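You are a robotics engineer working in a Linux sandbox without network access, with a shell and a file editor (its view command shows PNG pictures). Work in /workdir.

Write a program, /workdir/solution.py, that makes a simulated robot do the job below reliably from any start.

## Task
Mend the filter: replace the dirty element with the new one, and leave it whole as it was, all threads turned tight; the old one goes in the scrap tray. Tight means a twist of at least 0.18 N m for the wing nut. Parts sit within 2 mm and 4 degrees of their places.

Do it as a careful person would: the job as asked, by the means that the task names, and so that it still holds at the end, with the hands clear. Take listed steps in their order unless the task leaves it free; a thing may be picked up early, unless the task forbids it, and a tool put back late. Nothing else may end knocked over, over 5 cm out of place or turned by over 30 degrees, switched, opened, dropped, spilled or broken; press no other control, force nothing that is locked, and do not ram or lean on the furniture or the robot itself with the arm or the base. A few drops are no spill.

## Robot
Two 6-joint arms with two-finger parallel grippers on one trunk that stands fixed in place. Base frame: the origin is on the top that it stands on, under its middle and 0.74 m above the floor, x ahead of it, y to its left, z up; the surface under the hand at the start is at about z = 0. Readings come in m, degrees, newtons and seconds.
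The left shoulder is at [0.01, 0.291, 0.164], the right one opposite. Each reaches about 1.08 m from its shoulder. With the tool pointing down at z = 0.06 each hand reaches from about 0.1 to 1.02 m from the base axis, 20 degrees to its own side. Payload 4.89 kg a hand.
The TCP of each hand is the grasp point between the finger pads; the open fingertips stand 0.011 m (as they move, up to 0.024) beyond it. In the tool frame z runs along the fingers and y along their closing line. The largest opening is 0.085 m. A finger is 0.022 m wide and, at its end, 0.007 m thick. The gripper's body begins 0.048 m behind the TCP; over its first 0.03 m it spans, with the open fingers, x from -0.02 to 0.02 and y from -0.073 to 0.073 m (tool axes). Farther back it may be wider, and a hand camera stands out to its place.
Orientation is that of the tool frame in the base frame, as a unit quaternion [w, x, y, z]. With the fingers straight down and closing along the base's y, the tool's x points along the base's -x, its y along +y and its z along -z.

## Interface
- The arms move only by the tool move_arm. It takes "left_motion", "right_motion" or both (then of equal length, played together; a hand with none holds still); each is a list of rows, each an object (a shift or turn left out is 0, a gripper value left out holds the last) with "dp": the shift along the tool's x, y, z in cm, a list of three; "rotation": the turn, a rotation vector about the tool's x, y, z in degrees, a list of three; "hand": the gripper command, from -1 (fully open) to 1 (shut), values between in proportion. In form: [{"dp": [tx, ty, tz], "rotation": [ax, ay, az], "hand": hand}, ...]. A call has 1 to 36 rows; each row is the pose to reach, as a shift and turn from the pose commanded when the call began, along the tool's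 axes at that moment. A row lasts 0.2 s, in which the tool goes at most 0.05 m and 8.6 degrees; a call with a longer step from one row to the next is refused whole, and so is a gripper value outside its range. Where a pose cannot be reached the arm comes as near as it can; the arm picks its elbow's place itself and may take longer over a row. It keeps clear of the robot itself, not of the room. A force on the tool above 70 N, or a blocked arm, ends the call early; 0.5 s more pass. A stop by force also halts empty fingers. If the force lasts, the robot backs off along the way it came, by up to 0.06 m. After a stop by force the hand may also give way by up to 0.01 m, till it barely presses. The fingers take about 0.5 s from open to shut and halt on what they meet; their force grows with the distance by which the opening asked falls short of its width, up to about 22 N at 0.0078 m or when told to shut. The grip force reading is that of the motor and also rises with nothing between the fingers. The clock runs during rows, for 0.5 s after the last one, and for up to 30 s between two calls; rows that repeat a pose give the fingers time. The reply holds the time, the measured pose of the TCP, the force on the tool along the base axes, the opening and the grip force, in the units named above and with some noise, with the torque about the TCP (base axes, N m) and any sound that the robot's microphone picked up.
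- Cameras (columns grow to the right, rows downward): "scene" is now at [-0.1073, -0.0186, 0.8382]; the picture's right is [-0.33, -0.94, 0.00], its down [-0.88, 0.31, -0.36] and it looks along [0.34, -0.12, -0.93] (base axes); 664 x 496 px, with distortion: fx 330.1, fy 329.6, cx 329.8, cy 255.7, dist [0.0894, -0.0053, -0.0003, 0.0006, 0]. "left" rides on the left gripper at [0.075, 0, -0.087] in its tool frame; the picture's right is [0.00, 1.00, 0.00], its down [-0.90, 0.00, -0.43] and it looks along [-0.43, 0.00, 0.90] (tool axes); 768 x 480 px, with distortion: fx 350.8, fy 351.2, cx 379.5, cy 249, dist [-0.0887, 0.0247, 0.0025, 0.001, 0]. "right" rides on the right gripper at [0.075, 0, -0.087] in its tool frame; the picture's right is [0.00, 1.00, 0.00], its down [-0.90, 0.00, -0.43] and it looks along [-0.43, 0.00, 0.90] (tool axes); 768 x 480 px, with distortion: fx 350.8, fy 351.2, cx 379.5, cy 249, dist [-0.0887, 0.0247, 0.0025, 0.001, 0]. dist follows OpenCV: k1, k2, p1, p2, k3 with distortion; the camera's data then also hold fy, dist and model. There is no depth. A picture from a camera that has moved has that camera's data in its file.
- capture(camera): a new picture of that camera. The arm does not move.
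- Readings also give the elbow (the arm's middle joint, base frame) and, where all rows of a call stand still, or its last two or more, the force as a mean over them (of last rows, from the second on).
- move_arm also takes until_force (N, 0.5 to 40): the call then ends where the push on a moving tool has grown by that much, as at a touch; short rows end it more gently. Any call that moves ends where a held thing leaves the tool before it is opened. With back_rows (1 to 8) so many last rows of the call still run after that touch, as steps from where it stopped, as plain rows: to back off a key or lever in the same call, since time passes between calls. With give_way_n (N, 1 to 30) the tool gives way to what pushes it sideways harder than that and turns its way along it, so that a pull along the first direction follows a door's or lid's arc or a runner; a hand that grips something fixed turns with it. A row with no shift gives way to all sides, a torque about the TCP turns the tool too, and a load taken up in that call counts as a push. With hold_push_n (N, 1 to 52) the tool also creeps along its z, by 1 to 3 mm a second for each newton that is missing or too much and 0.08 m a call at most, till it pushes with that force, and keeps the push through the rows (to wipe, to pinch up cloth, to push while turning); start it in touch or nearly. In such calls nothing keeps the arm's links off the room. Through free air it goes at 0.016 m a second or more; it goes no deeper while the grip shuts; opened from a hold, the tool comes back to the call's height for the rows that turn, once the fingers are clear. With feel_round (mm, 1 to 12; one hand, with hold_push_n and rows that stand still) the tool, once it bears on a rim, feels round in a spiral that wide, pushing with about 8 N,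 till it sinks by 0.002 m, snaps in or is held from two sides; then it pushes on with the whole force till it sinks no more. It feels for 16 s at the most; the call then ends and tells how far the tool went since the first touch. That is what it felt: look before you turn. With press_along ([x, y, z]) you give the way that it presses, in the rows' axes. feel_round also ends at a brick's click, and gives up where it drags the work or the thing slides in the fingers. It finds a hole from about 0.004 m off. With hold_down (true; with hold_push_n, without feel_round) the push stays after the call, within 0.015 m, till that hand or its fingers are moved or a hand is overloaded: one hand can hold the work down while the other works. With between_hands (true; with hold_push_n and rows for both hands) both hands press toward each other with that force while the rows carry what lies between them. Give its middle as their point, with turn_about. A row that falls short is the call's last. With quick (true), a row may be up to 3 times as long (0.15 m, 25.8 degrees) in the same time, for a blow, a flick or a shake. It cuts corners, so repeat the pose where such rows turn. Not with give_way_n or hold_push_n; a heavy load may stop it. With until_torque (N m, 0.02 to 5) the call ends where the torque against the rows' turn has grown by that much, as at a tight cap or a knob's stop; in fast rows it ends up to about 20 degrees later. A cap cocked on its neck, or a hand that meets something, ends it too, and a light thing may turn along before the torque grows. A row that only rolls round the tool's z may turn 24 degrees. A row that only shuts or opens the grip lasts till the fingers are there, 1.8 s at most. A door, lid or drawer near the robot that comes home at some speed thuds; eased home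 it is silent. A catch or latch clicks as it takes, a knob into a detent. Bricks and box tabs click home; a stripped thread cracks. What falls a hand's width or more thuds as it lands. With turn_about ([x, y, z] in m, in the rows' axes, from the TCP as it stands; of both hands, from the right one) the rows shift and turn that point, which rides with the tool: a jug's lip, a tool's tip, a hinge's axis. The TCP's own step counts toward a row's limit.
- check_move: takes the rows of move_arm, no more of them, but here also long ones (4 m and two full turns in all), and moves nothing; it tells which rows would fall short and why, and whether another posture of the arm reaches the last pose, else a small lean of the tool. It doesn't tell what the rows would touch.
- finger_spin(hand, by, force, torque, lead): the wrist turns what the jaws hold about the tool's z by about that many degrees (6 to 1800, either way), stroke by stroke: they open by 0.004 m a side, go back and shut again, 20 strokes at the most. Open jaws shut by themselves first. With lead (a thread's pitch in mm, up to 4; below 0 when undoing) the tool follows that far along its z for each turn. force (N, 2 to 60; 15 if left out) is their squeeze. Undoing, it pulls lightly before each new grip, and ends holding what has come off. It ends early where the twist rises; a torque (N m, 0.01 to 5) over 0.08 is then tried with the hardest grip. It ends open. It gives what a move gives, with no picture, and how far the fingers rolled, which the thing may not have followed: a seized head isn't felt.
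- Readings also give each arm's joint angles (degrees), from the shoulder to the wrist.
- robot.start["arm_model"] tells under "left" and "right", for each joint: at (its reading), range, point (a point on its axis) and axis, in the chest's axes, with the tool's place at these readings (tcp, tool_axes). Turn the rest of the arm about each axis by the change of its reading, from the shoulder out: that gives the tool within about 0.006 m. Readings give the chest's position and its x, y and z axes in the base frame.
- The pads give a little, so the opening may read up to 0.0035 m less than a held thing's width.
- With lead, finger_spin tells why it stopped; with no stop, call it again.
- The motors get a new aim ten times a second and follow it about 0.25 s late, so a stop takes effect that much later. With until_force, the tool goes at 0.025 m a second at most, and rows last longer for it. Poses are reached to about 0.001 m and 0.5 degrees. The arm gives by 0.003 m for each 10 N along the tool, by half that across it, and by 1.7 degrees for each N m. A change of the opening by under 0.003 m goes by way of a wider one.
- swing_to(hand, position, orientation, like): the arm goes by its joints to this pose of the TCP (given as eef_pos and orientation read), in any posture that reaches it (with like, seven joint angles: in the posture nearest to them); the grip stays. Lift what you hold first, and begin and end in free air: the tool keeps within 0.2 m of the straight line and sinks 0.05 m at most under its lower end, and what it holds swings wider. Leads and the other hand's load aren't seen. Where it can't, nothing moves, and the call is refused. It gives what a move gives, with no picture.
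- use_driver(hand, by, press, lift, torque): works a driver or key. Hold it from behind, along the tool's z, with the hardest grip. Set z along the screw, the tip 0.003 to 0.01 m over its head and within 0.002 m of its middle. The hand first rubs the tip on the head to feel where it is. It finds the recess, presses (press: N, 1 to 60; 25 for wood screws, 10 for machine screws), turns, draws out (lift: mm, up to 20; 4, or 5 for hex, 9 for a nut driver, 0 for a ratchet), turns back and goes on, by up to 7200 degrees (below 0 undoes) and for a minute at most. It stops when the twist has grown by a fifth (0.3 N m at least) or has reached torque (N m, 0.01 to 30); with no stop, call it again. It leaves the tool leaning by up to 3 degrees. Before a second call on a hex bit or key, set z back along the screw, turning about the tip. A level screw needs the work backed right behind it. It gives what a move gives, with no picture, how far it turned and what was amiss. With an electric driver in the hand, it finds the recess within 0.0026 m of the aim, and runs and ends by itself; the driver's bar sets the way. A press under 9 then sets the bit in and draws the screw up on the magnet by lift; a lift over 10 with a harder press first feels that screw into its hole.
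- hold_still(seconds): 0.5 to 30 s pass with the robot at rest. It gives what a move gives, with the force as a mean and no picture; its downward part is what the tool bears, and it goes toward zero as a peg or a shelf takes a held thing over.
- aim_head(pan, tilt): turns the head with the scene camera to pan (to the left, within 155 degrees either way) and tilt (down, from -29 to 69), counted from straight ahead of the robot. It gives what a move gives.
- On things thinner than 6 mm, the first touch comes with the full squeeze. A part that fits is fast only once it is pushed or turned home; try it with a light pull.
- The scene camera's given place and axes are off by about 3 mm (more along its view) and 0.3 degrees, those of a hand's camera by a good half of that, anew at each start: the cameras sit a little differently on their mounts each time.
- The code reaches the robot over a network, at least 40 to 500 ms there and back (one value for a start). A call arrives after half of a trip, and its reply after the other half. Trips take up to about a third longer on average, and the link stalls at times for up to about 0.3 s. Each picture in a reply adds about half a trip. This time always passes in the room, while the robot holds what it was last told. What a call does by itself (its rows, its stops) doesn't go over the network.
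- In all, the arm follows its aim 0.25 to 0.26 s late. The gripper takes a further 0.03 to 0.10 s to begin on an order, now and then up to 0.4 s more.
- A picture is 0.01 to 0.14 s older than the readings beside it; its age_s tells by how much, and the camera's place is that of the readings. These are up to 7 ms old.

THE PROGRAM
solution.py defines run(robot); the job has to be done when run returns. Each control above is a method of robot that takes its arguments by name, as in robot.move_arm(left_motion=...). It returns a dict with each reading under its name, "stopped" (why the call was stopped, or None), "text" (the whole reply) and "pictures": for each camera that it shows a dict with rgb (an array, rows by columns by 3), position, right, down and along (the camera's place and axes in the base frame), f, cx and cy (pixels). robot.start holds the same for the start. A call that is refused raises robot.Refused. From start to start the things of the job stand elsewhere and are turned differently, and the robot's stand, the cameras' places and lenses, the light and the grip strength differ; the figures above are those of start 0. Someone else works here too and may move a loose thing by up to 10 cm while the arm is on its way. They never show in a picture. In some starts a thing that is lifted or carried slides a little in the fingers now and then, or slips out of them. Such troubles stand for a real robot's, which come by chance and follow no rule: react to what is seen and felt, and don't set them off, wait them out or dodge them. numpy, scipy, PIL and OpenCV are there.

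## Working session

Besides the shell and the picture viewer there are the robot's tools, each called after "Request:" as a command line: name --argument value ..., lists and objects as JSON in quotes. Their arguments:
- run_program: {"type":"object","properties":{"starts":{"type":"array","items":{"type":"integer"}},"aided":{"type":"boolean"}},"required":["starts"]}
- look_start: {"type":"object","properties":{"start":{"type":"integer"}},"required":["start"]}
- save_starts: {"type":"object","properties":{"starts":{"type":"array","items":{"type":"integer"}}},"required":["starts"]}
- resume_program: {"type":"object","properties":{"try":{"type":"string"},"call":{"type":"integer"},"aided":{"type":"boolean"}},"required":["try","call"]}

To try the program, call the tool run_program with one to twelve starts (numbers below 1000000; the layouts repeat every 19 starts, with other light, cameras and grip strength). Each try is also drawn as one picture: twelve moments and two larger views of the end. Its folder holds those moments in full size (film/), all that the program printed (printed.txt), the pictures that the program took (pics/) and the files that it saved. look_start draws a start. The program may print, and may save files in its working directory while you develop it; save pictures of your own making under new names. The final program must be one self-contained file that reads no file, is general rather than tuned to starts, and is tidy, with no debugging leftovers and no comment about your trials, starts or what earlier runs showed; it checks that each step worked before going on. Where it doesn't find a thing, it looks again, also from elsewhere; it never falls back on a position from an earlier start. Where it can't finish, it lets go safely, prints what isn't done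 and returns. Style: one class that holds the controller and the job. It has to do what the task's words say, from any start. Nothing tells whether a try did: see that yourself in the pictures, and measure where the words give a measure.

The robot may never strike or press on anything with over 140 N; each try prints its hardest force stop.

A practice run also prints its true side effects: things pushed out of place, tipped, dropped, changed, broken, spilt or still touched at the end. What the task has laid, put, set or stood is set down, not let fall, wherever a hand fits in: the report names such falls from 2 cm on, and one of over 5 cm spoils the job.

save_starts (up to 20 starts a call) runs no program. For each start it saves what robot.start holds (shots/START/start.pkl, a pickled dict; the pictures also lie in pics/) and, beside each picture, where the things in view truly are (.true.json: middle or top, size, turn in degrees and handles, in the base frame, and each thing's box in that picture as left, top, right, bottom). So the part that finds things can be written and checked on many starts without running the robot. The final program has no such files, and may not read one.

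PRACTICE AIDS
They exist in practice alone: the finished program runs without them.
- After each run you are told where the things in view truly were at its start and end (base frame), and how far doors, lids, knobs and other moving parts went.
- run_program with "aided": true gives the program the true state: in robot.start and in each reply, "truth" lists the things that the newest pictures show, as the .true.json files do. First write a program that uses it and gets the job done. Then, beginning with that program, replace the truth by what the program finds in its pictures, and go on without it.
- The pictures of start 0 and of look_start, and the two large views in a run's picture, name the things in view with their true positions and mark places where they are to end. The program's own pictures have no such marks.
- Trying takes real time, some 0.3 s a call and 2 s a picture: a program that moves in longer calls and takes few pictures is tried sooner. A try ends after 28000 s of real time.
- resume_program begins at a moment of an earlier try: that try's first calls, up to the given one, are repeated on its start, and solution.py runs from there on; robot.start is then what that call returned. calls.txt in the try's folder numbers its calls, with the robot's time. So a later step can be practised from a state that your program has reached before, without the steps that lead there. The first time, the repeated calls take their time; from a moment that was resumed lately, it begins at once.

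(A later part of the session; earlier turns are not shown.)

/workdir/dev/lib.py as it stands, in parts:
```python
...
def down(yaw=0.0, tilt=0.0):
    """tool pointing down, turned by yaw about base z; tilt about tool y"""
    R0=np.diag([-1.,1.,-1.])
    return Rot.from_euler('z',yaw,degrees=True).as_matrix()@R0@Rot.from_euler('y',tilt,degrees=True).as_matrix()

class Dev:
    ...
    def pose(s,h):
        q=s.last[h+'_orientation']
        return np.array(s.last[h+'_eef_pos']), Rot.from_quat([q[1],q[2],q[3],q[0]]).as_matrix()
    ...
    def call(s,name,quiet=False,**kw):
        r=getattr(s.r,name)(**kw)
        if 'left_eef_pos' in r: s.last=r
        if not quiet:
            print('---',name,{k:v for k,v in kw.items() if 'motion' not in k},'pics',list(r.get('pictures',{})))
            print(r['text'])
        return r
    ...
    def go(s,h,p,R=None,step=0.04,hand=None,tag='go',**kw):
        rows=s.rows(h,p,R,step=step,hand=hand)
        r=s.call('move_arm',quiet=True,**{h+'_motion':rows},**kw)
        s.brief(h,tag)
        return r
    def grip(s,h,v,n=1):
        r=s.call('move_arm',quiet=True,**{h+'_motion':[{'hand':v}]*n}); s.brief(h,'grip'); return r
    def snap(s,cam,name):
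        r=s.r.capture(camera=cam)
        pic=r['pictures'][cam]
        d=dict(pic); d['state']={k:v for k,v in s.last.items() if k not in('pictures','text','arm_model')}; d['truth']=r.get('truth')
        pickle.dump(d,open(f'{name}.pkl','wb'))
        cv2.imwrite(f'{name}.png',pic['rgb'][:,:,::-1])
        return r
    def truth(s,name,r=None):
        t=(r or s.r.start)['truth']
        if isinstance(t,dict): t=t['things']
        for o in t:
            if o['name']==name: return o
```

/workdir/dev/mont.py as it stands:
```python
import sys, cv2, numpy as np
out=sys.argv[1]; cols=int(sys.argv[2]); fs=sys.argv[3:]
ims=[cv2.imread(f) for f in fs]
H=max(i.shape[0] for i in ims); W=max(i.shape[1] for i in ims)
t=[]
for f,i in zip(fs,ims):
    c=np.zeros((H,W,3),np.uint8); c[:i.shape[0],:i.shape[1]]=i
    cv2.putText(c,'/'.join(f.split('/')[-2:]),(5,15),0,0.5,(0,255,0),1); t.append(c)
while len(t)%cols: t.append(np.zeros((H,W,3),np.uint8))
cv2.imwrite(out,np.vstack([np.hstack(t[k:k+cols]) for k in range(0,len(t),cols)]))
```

View /workdir/tmp/m.png

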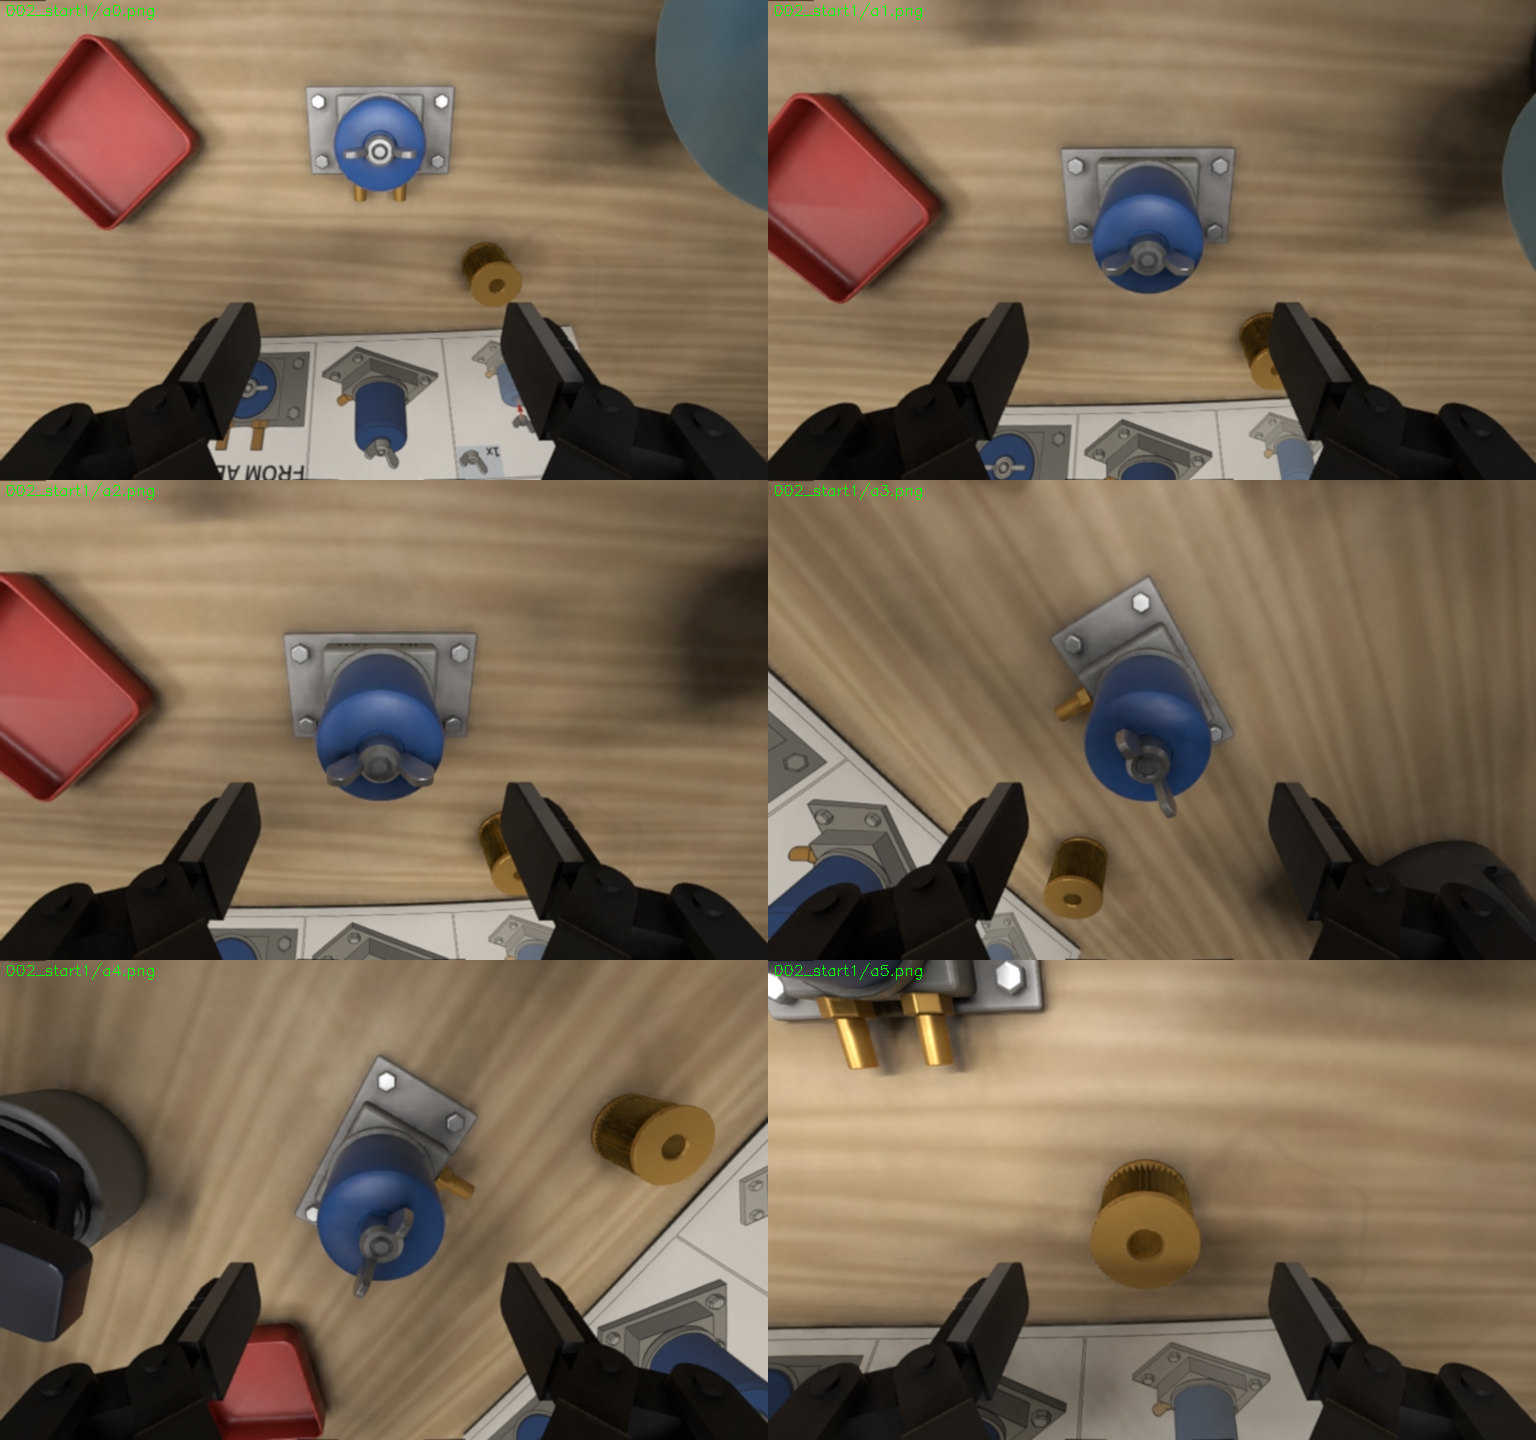

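```bash
cd /workdir; cat > dev/e2.py <<'E'
def run(robot):
    d=Dev(robot)
    c=np.array(d.truth('filter bowl')['centre']); e=np.array(d.truth('new element')['centre'])
    for h in('left','right'):
        p,R=d.pose(h); r=d.go(h,[p[0],p[1],0.40])
    d.call('aim_head',quiet=True,pan=90,tilt=35); d.snap('scene','h0')
    d.call('aim_head',quiet=True,pan=150,tilt=35); d.snap('scene','h1')
    d.call('aim_head',quiet=True,pan=0,tilt=20); d.snap('scene','h2')
    d.call('aim_head',quiet=True,pan=0,tilt=69)
    d.go('left',[0.33,0.66,0.40],down(40))
    d.go('left',[0.13,0.78,0.40],down(80))
    d.snap('scene','h3')
    h='right'
    d.go(h,[c[0],c[1],0.40],down(0))
    d.go(h,[c[0],c[1],0.2],down(90))
    d.go(h,[c[0],c[1]-0.02,0.15],down(90,-45)); d.snap(h,'b0')
    d.go(h,[c[0],c[1],0.2],down(90))
    d.go(h,[c[0],c[1],0.14],down(90),hand=0.3); d.snap(h,'b1')
    for z in (0.133,0.130,0.127,0.124,0.121,0.118):
        d.go(h,[c[0],c[1],z],down(90)); d.grip(h,1); d.snap(h,'b%d'%(z*1000)); d.grip(h,0.3)
    d.go(h,[c[0],c[1],0.118],down(90))
    d.call('finger_spin',hand=h,by=-360,lead=-1.25)
    d.snap(h,'b2')
E
cat dev/lib.py dev/e2.py > solution.py
```

```text
(no output)
```

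Request:
run_program --starts '[1]' --aided true

```text
start 1: the program ran to its end; ended at 101 s after 46 calls; force stops 0; side effects: none; picture: runs/003_start1/film.png
truly, at the start (base frame, m): new element middle [0.31, 0.202, 0.023], turned 136.0 degrees; filter bowl middle [0.185, 0.1, 0.06], turned -90.0 degrees; wing nut middle [0.185, 0.1, 0.101], turned -90.0 degrees; scrap tray top [0.186, -0.133, 0.004], turned -53.0 degrees; leaflet middle [0.491, 0.103, 0.133], turned -87.0 degrees
truly, at the end (base frame, m): new element middle [0.31, 0.202, 0.023], turned 136.0 degrees; filter bowl middle [0.185, 0.1, 0.06], turned -90.0 degrees; wing nut middle [0.185, 0.1, 0.102], turned 63.0 degrees; scrap tray top [0.186, -0.133, 0.004], turned -53.0 degrees; scrap tray middle [0.186, -0.133, 0.013], turned -53.0 degrees; leaflet middle [0.491, 0.103, 0.133], turned -87.0 degrees
.7, 0.0, 111.2, 123.5, 89.9, -27.8] stop None
grip right t 37.2 p [0.1849, 0.1001, 0.1258] q [0.004, -0.706, 0.708, 0.002] F [-1.3, 0.7, 0.0] T [0.01, 0.01, 0.01] w 0.0302 ff 0.1 j [62.0, 11.7, 0.0, 111.2, 123.5, 89.9, -27.8] stop None
go right t 38.0 p [0.1861, 0.1, 0.1193] q [0.001, -0.706, 0.708, -0.001] F [0.2, 0.5, 0.3] T [0.01, -0.02, -0.03] w 0.0302 ff 0.1 j [62.0, 12.5, 0.0, 111.2, 123.8, 90.2, -27.8] stop None
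grip right t 39.0 p [0.1852, 0.1, 0.1192] q [0.001, -0.706, 0.708, -0.001] F [-3.4, 0.5, 0.8] T [-0.03, 0.02, 0.01] w 0.018 ff 24.4 j [62.0, 12.5, 0.0, 111.3, 123.8, 90.1, -27.8] stop None
grip right t 40.0 p [0.1861, 0.1002, 0.1191] q [0.001, -0.706, 0.708, -0.001] F [0.2, 0.3, -0.4] T [0.01, 0.0, 0.01] w 0.03 ff 0.0 j [61.9, 12.5, 0.0, 111.2, 123.8, 90.1, -27.9] stop None
go right t 40.8 p [0.185, 0.1, 0.1178] q [0.002, 0.709, -0.705, -0.002] F [0.0, -1.2, 0.5] T [-0.03, 0.02, -0.01] w 0.03 ff 0.0 j [61.8, 12.6, 0.0, 111.2, 123.6, 89.7, -28.5] stop None
grip right t 41.7 p [0.1851, 0.0999, 0.118] q [0.002, 0.709, -0.705, -0.002] F [1.1, -0.2, 1.0] T [-0.01, -0.04, -0.01] w 0.0182 ff 24.0 j [61.8, 12.6, 0.0, 111.2, 123.6, 89.7, -28.5] stop None
grip right t 42.8 p [0.1851, 0.0999, 0.1179] q [0.002, 0.709, -0.705, -0.002] F [0.1, -0.4, 0.2] T [0.04, -0.02, -0.03] w 0.0302 ff 0.0 j [61.8, 12.6, 0.0, 111.2, 123.7, 89.7, -28.5] stop None
go right t 43.6 p [0.1846, 0.0998, 0.1178] q [0.001, -0.706, 0.708, -0.001] F [0.2, -0.6, -0.6] T [0.0, 0.0, -0.01] w 0.0302 ff 0.1 j [62.1, 12.6, 0.0, 111.4, 124.0, 90.2, -27.7] stop None
--- finger_spin {'hand': 'right', 'by': -360, 'lead': -1.25} pics []
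t: 101.0
left_eef_pos: [0.1307, 0.7801, 0.4]
left_orientation: [-0.002, -0.642, 0.767, 0.003]
left_ft_force: [0.3, -0.3, 0.8]
left_mean force: [0.07, 0.17, -0.07]
left_ft_torque: [-0.01, -0.01, 0.01]
left_gripper_width: 0.0852
left_finger_force: 0.0
left_joint angles: [-100.1, -19.7, 0.0, 98.3, 78.9, 90.3, -20.1]
left_elbow: [0.0956, 0.2802, 0.5672]
right_eef_pos: [0.1851, 0.0999, 0.1193]
right_orientation: [0.002, 0.726, -0.688, 0.003]
right_ft_force: [-0.2, 0.6, -0.1]
right_mean force: [-0.05, 0.19, 0.13]
right_ft_torque: [-0.05, -0.02, -0.03]
right_gripper_width: 0.0482
right_finger_force: 0.0
right_joint angles: [62.1, 12.6, 0.0, 111.0, 123.3, 90.3, -31.0]
right_elbow: [0.0968, -0.3337, 0.58]
chest position: [-0.0002, 0.0, 0.164]
chest axes: [[1.0, 0.0, 0.0], [0.0, 1.0, 0.0], [0.0, 0.0, 1.0]]
head pan, tilt: [0.1, 68.8]
fingers rolled: -360.0
strokes: 7
```

```bash
cd /workdir; cut -c1-200 runs/003_start1/printed.txt | head -26; R=runs/003_start1; python3 dev/mont.py tmp/m.png 2 $R/h[0-3].png;  python3 dev/mont.py tmp/m2.png 2 $R/b0.png $R/b133.png $R/b118.png $R/b2.png
```

```text
go left t 1.0 p [0.4184, 0.4476, 0.3999] q [0.002, 0.0, 1.0, 0.001] F [0.3, -0.1, 0.7] T [0.0, -0.02, 0.0] w 0.0852 ff 0.1 j [-26.3, -20.8, 0.0, 99.0, 78.4, 90.0, -26.3] stop None
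go right t 1.8 p [0.4745, -0.0029, 0.3996] q [0.0, 0.0, 1.0, 0.0] F [0.0, -0.3, 0.5] T [0.02, 0.01, 0.0] w 0.0854 ff 0.1 j [32.0, 11.6, 0.0, 69.4, 81.0, 90.0, 32.0] stop None
go left t 12.2 p [0.3305, 0.6613, 0.4009] q [0.002, -0.344, 0.939, -0.002] F [0.3, -1.3, 1.1] T [0.05, -0.04, 0.03] w 0.0852 ff 0.2 j [-63.6, -20.3, 0.0, 98.5, 78.2, 89.7, -23.5] stop None
go left t 14.7 p [0.1308, 0.7801, 0.4] q [-0.002, -0.642, 0.767, 0.003] F [-0.1, 0.0, 0.0] T [0.04, 0.0, -0.01] w 0.0852 ff 0.1 j [-100.0, -19.7, 0.0, 98.3, 78.9, 90.3, -20.1] stop None
go right t 17.0 p [0.1848, 0.1008, 0.3995] q [0.002, 0.0, 1.0, -0.001] F [0.2, -0.3, -0.9] T [0.0, 0.01, 0.0] w 0.0854 ff 0.1 j [62.2, 4.1, 0.0, 78.0, 82.2, 90.3, 62.2] stop None
go right t 20.0 p [0.1846, 0.0997, 0.2007] q [0.001, -0.707, 0.707, 0.002] F [0.4, -0.2, 0.6] T [0.02, -0.01, 0.01] w 0.0854 ff 0.0 j [61.9, 7.0, 0.0, 104.5, 111.6, 89.8, -28.1] stop None
go right t 21.8 p [0.1851, 0.0804, 0.1507] q [0.27, -0.653, 0.655, 0.269] F [0.1, 0.3, 0.0] T [-0.01, 0.0, -0.03] w 0.0854 ff 0.0 j [47.0, 3.4, 0.0, 142.5, 181.9, 61.4, -33.4] stop None
go right t 23.7 p [0.1843, 0.0994, 0.1989] q [0.001, 0.708, -0.706, -0.001] F [-0.9, -0.3, 0.2] T [0.03, 0.01, -0.05] w 0.0854 ff 0.0 j [62.0, 7.1, 0.0, 104.6, 111.7, 89.9, -28.2] stop None
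go right t 25.1 p [0.1848, 0.1, 0.1398] q [0.001, 0.708, -0.706, -0.001] F [-0.4, 0.0, -0.1] T [0.0, 0.0, -0.01] w 0.0304 ff 0.0 j [61.9, 10.9, 0.0, 109.6, 120.5, 89.9, -28.3] stop None
go right t 26.0 p [0.1853, 0.1003, 0.1335] q [0.002, -0.706, 0.708, -0.002] F [-0.4, 0.1, 0.5] T [-0.01, -0.03, 0.02] w 0.0304 ff 0.1 j [62.1, 11.4, 0.0, 110.2, 121.8, 90.3, -27.7] stop None
grip right t 26.9 p [0.1853, 0.1001, 0.1333] q [0.001, -0.707, 0.708, -0.001] F [-0.3, -0.4, 1.0] T [-0.03, 0.04, -0.04] w 0.0 ff 14.2 j [62.1, 11.4, 0.0, 110.2, 121.7, 90.2, -27.8] stop None
grip right t 28.0 p [0.1853, 0.1001, 0.1333] q [0.001, -0.706, 0.708, -0.001] F [0.8, 0.5, 0.1] T [0.02, 0.03, -0.01] w 0.0298 ff 0.0 j [62.1, 11.4, 0.0, 110.2, 121.7, 90.2, -27.8] stop None
go right t 28.8 p [0.1851, 0.1, 0.1301] q [0.001, -0.706, 0.708, -0.002] F [0.1, -1.5, 0.2] T [0.0, 0.03, -0.02] w 0.0298 ff 0.0 j [62.1, 11.6, 0.0, 110.5, 122.1, 90.2, -27.8] stop None
grip right t 29.8 p [0.1849, 0.1, 0.1302] q [0.001, -0.706, 0.708, -0.002] F [-1.1, -0.3, -0.2] T [0.01, 0.01, -0.05] w 0.0039 ff 20.2 j [62.1, 11.6, 0.0, 110.4, 122.1, 90.2, -27.7] stop None
grip right t 30.8 p [0.185, 0.1, 0.1302] q [-0.001, 0.709, -0.705, 0.002] F [-0.1, -0.3, -0.3] T [-0.01, 0.05, 0.01] w 0.0299 ff 0.0 j [62.1, 11.6, 0.0, 110.4, 122.1, 90.2, -28.2] stop None
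go right t 31.6 p [0.1848, 0.1001, 0.1273] q [-0.003, -0.706, 0.708, 0.001] F [-0.3, 0.9, -0.1] T [0.01, -0.01, -0.02] w 0.0299 ff 0.0 j [61.9, 11.9, 0.0, 110.6, 122.2, 89.7, -27.9] stop None
grip right t 32.5 p [0.185, 0.1001, 0.1274] q [-0.003, -0.706, 0.708, 0.001] F [0.7, 0.7, 0.3] T [0.01, -0.04, 0.0] w 0.0042 ff 20.3 j [61.8, 11.9, 0.0, 110.5, 122.2, 89.8, -27.9] stop None
grip right t 33.8 p [0.185, 0.1001, 0.1274] q [-0.003, -0.706, 0.708, 0.001] F [0.1, 0.6, -0.2] T [-0.02, 0.01, 0.02] w 0.0299 ff 0.1 j [61.8, 11.9, 0.0, 110.6, 122.2, 89.8, -27.9] stop None
go right t 34.6 p [0.1853, 0.0999, 0.1239] q [0.004, -0.706, 0.708, 0.001] F [0.4, -0.6, 0.0] T [-0.02, -0.01, 0.02] w 0.0299 ff 0.0 j [61.9, 11.9, 0.0, 111.3, 123.7, 90.0, -27.8] stop None
grip right t 35.7 p [0.1849, 0.1001, 0.1258] q [0.004, -0.706, 0.708, 0.002] F [-1.7, -0.7, 5.2] T [-0.06, 0.05, 0.0] w 0.004 ff 20.4 j [62.0, 11.7, 0.0, 111.2, 123.5, 89.9, -27.8] stop None
grip right t 37.2 p [0.1849, 0.1001, 0.1258] q [0.004, -0.706, 0.708, 0.002] F [-1.3, 0.7, 0.0] T [0.01, 0.01, 0.01] w 0.0302 ff 0.1 j [62.0, 11.7, 0.0, 111.2, 123.5, 89.9, -27.8] stop None
go right t 38.0 p [0.1861, 0.1, 0.1193] q [0.001, -0.706, 0.708, -0.001] F [0.2, 0.5, 0.3] T [0.01, -0.02, -0.03] w 0.0302 ff 0.1 j [62.0, 12.5, 0.0, 111.2, 123.8, 90.2, -27.8] stop None
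grip right t 39.0 p [0.1852, 0.1, 0.1192] q [0.001, -0.706, 0.708, -0.001] F [-3.4, 0.5, 0.8] T [-0.03, 0.02, 0.01] w 0.018 ff 24.4 j [62.0, 12.5, 0.0, 111.3, 123.8, 90.1, -27.8] stop None
grip right t 40.0 p [0.1861, 0.1002, 0.1191] q [0.001, -0.706, 0.708, -0.001] F [0.2, 0.3, -0.4] T [0.01, 0.0, 0.01] w 0.03 ff 0.0 j [61.9, 12.5, 0.0, 111.2, 123.8, 90.1, -27.9] stop None
go right t 40.8 p [0.185, 0.1, 0.1178] q [0.002, 0.709, -0.705, -0.002] F [0.0, -1.2, 0.5] T [-0.03, 0.02, -0.01] w 0.03 ff 0.0 j [61.8, 12.6, 0.0, 111.2, 123.6, 89.7, -28.5] stop None
grip right t 41.7 p [0.1851, 0.0999, 0.118] q [0.002, 0.709, -0.705, -0.002] F [1.1, -0.2, 1.0] T [-0.01, -0.04, -0.01] w 0.0182 ff 24.0 j [61.8, 12.6, 0.0, 111.2, 123.6, 89.7, -28.5] stop None
```

View /workdir/tmp/m.png

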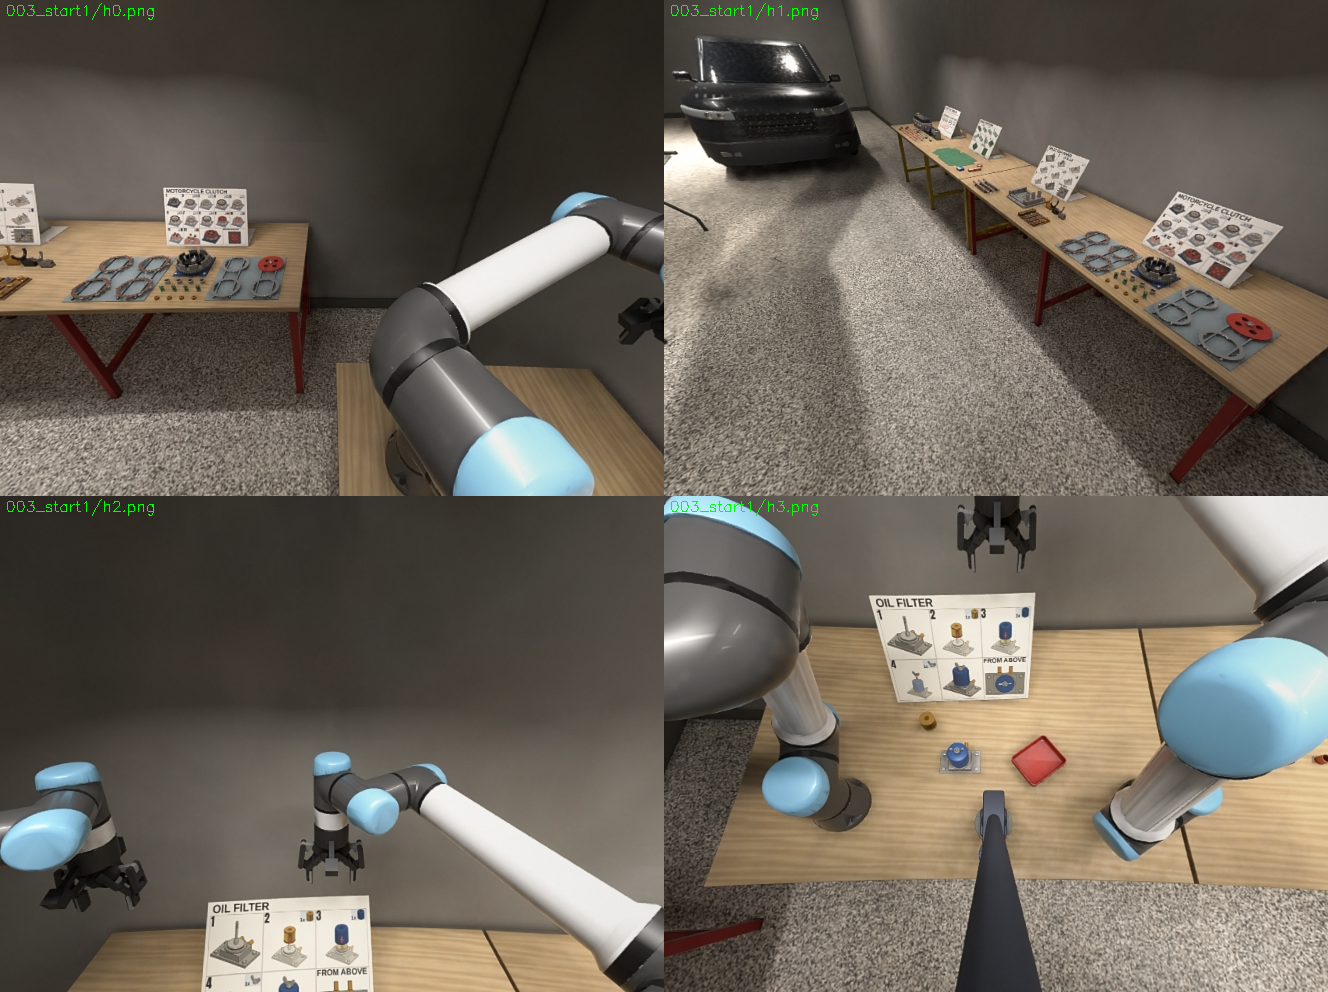

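View /workdir/tmp/m2.png

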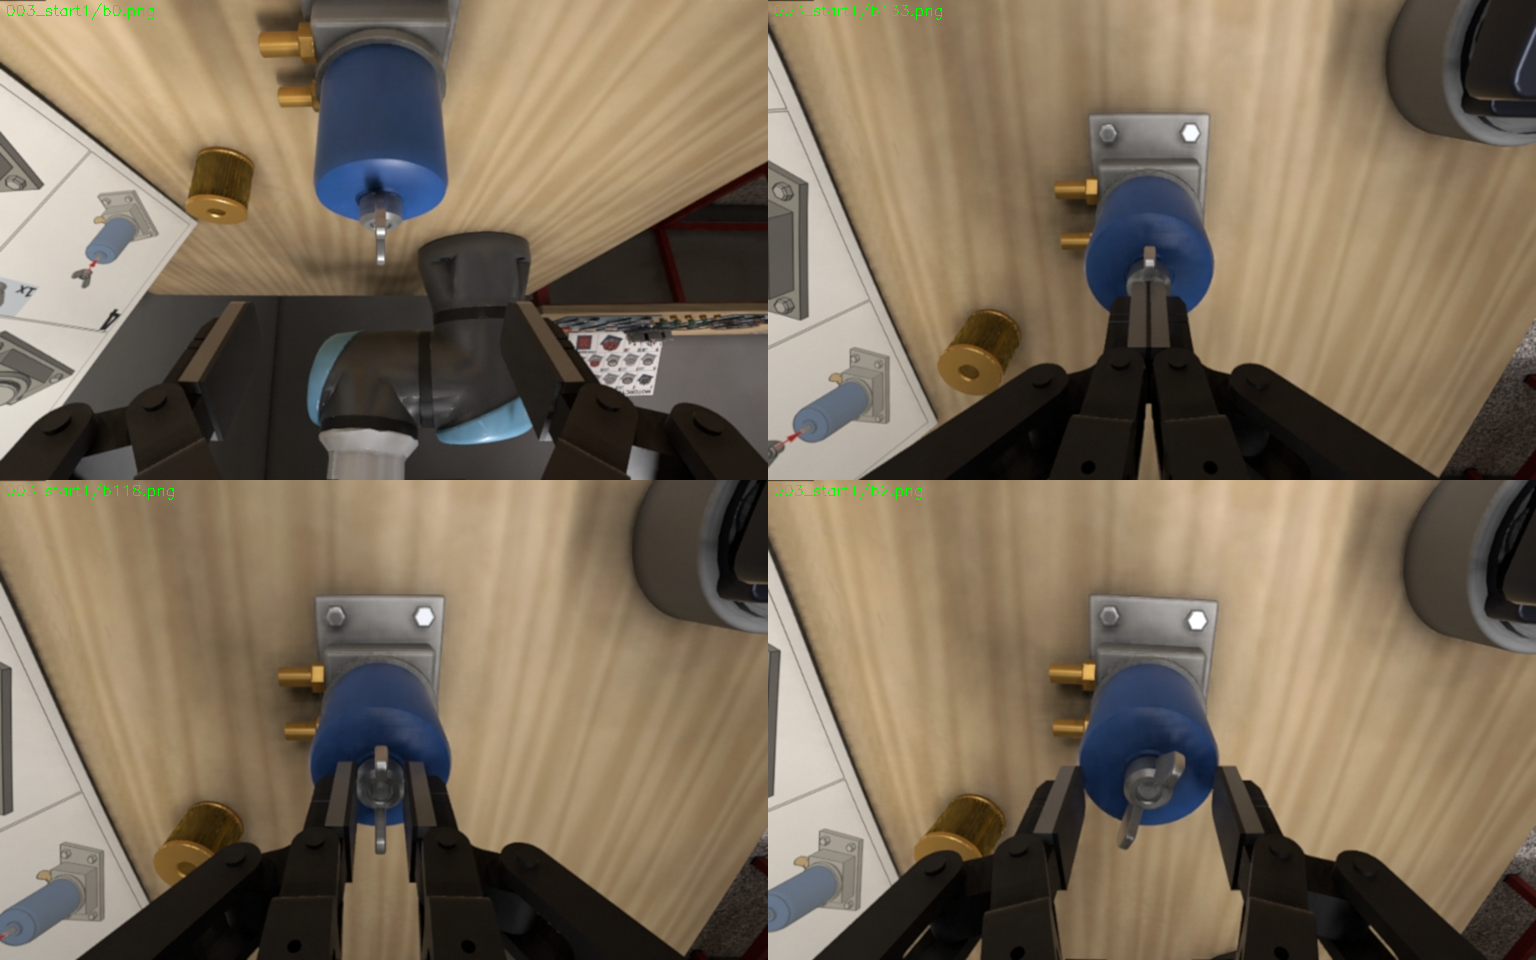

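```bash
cd /workdir; cat >> dev/lib.py <<'E'

class Dev2(Dev):
    """tracks the commanded pose"""
    def __init__(s,robot):
        super().__init__(robot)
        s.cmd={h:Dev.pose(s,h) for h in('left','right')}
    def pose(s,h): return s.cmd[h]
    def meas(s,h): return Dev.pose(s,h)
    def sync(s,h): s.cmd[h]=s.meas(h)
    def brief(s,h,tag=''):
        r=s.last; p,R=s.meas(h); pc,Rc=s.cmd[h]
        e=(p-pc)*1000; er=Rot.from_matrix(R@Rc.T).as_rotvec(degrees=True)
        print(f"{tag:8s} t{r['t']} p{r[h+'_eef_pos']} e{np.round(e,1).tolist()} er{np.round(er,1).tolist()} F{r.get(h+'_mean force',r[h+'_ft_force'])} T{r[h+'_ft_torque']} w{r[h+'_gripper_width']} ff{r[h+'_finger_force']} j6 {r[h+'_joint angles'][6]}",r['stopped'] or '',[ (k,v) for k,v in r.items() if not k.startswith(('left','right','chest','head')) and k not in('text','t','stopped','pictures','truth')] or '')
    def go(s,h,p,R=None,step=0.04,hand=None,tag='go',hold=0,**kw):
        if R is None: R=s.cmd[h][1]
        rows=s.rows(h,p,R,step=step,hand=hand); rows+=[rows[-1]]*hold
        r=s.call('move_arm',quiet=True,**{h+'_motion':rows},**kw)
        s.cmd[h]=(np.array(p,float),R)
        s.brief(h,tag)
        if r['stopped'] or 'hold_push_n' in kw: s.sync(h)
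        return r
    def roll(s,h,a,dz=0,hand=None,tag='roll',astep=22.5,hold=0,**kw):
        n=int(np.ceil(abs(a)/astep))
        rows=[{'dp':[0,0,dz*100*i/n],'rotation':[0,0,a*i/n]} for i in range(1,n+1)]
        rows+=[rows[-1]]*hold
        r=s.call('move_arm',quiet=True,**{h+'_motion':rows},**kw)
        p,R=s.cmd[h]; s.cmd[h]=(p+R[:,2]*dz,R@Rot.from_euler('z',a,degrees=True).as_matrix())
        s.brief(h,tag)
        if r['stopped'] or 'hold_push_n' in kw: s.sync(h)
        return r
    def up(s,h,dz,**kw):
        p,R=s.cmd[h]; return s.go(h,p+[0,0,dz],R,**kw)
def W(w): return 1-2*w/0.085
E
cat > dev/e3.py <<'E'
def run(robot):
    d=Dev2(robot)
    c=np.array(d.truth('filter bowl')['centre']); e=np.array(d.truth('new element')['centre'])
    for h in('left','right'):
        p,R=d.pose(h); r=d.go(h,[p[0],p[1],0.40])
    d.go('left',[0.36,0.80,0.40],down(40))
    d.go('left',[0.10,0.98,0.40],down(90))
    print(d.last['left_elbow'],d.last['left_joint angles'])
    h='right'
    d.go(h,[c[0],c[1],0.40],down(0))
    d.go(h,[c[0],c[1],0.2],down(-90))
    d.go(h,[c[0],c[1],0.14],down(-90),hand=W(0.055))
    z=0.1275
    for k in range(30):
        d.go(h,[c[0],c[1],z],down(-90))
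        d.grip(h,1)
        d.roll(h,-180,dz=-0.000625,hold=2)
        f0=d.last[h+'_mean force'][2]
        d.up(h,0.0015,hold=3,tag='pull')
        f1=d.last[h+'_mean force'][2]
        if k%4==0:
            r=d.snap(h,'n%d'%k); print(d.truth('wing nut',r))
        if f1>-1.0 and k>3: break
        d.up(h,-0.0015)
        z+=0.000625
        d.grip(h,W(0.055))
        d.roll(h,180)
    print('strokes',k)
    d.up(h,0.005,hold=3); r=d.snap(h,'off0'); print(d.truth('wing nut',r))
    d.up(h,0.02,hold=3); r=d.snap(h,'off1'); print(d.truth('wing nut',r))
E
cat dev/lib.py dev/e3.py > solution.py
```

```text
(no output)
```

Request:
run_program --starts '[1]' --aided true

```text
start 1: the program ran to its end; ended at 145 s after 103 calls; force stops 0; side effects: of nut is still touched; picture: runs/004_start1/film.png
truly, at the start (base frame, m): new element middle [0.31, 0.202, 0.023], turned 136.0 degrees; filter bowl middle [0.185, 0.1, 0.06], turned -90.0 degrees; wing nut middle [0.185, 0.1, 0.101], turned -90.0 degrees; scrap tray top [0.186, -0.133, 0.004], turned -53.0 degrees; leaflet middle [0.491, 0.103, 0.133], turned -87.0 degrees
truly, at the end (base frame, m): new element middle [0.31, 0.202, 0.023], turned 136.0 degrees; filter bowl middle [0.185, 0.1, 0.06], turned -90.0 degrees; wing nut middle [0.185, 0.1, 0.135], turned 90.0 degrees; scrap tray top [0.186, -0.133, 0.004], turned -53.0 degrees; scrap tray middle [0.186, -0.133, 0.013], turned -53.0 degrees; leaflet middle [0.491, 0.103, 0.133], turned -87.0 degrees
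3, 0.01] w0.0553 ff0.0 j6 -28.2  
roll     t125.8 p[0.1847, 0.1002, 0.1339] e[-0.3, 0.2, -0.5] er[-0.1, -0.1, -0.3] F[0.2, -0.3, 0.7] T[0.01, 0.0, -0.07] w0.0553 ff0.0 j6 152.4  
go       t126.6 p[0.1847, 0.1002, 0.134] e[-0.3, 0.2, -0.4] er[-0.1, -0.1, -0.0] F[-0.32, -0.32, -0.16] T[0.0, -0.02, 0.02] w0.0553 ff0.1 j6 152.1  
grip     t127.7 p[0.1849, 0.1002, 0.134] e[-0.1, 0.2, -0.4] er[-0.1, -0.2, -0.0] F[0.51, 0.24, 0.39] T[0.0, -0.05, 0.01] w0.0038 ff20.8 j6 152.1  
roll     t130.3 p[0.185, 0.0998, 0.1346] e[0.0, -0.2, -0.4] er[0.2, 0.0, -0.2] F[0.46, -0.45, 0.06] T[0.02, -0.05, 0.02] w0.0038 ff20.1 j6 -28.0  
pull     t131.7 p[0.1849, 0.0999, 0.1349] e[-0.1, -0.1, -1.6] er[0.2, 0.0, -0.2] F[-0.04, 0.25, -3.07] T[0.01, 0.02, -0.01] w0.0038 ff20.5 j6 -27.9  
go       t132.4 p[0.1849, 0.0999, 0.1348] e[-0.1, -0.1, -0.2] er[0.2, 0.0, -0.2] F[0.2, -0.9, 0.9] T[-0.01, 0.01, -0.02] w0.0038 ff20.2 j6 -27.9  
grip     t133.4 p[0.185, 0.1, 0.1349] e[0.0, 0.0, -0.1] er[0.2, 0.0, -0.2] F[-0.12, -0.23, 0.15] T[0.0, 0.02, 0.03] w0.0552 ff0.1 j6 -27.9  
roll     t135.6 p[0.1852, 0.1001, 0.1347] e[0.2, 0.1, -0.3] er[0.1, -0.1, -0.3] F[0.5, 0.0, -0.7] T[0.01, 0.02, 0.0] w0.0552 ff0.1 j6 152.3  
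go       t136.4 p[0.1852, 0.1001, 0.1346] e[0.2, 0.1, -0.4] er[0.1, -0.1, -0.2] F[-0.09, -0.03, 0.08] T[0.02, 0.03, -0.03] w0.0552 ff0.1 j6 152.0  
grip     t137.6 p[0.1849, 0.1001, 0.1347] e[-0.1, 0.1, -0.3] er[0.2, 0.0, -0.2] F[-0.6, -0.28, 0.2] T[0.03, 0.03, -0.03] w0.0041 ff20.7 j6 152.0  
roll     t140.2 p[0.185, 0.1002, 0.1351] e[0.0, 0.2, -0.5] er[0.1, 0.1, -0.2] F[0.03, -0.11, 0.19] T[0.04, 0.0, 0.01] w0.0041 ff20.6 j6 -27.9  
pull     t141.5 p[0.1851, 0.1001, 0.1368] e[0.1, 0.1, -0.3] er[0.1, 0.1, -0.2] F[-0.2, -0.01, 0.03] T[0.02, 0.05, -0.01] w0.0041 ff20.7 j6 -27.9  
{'name': 'wing nut', 'centre': [0.185, 0.1, 0.111], 'size': [0.042, 0.018, 0.023], 'yaw': 90.0, 'tilt': 0, 'foot_top_z': [0.1, 0.122]}
strokes 12
go       t143.0 p[0.1849, 0.1002, 0.1416] e[-0.1, 0.2, -0.5] er[0.1, 0.1, -0.2] F[-0.04, 0.15, -0.3] T[0.01, 0.0, 0.05] w0.0041 ff20.6 j6 -27.9  
{'name': 'wing nut', 'centre': [0.185, 0.1, 0.116], 'size': [0.042, 0.018, 0.023], 'yaw': 90.0, 'tilt': 0, 'foot_top_z': [0.104, 0.127]}
go       t144.5 p[0.1851, 0.1003, 0.1612] e[0.1, 0.3, -0.9] er[0.1, 0.1, -0.2] F[0.13, -0.05, -0.19] T[0.0, 0.01, 0.01] w0.0041 ff20.8 j6 -27.9  
{'name': 'wing nut', 'centre': [0.185, 0.1, 0.135], 'size': [0.042, 0.018, 0.023], 'yaw': 90.0, 'tilt': 0, 'foot_top_z': [0.124, 0.147]}
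```

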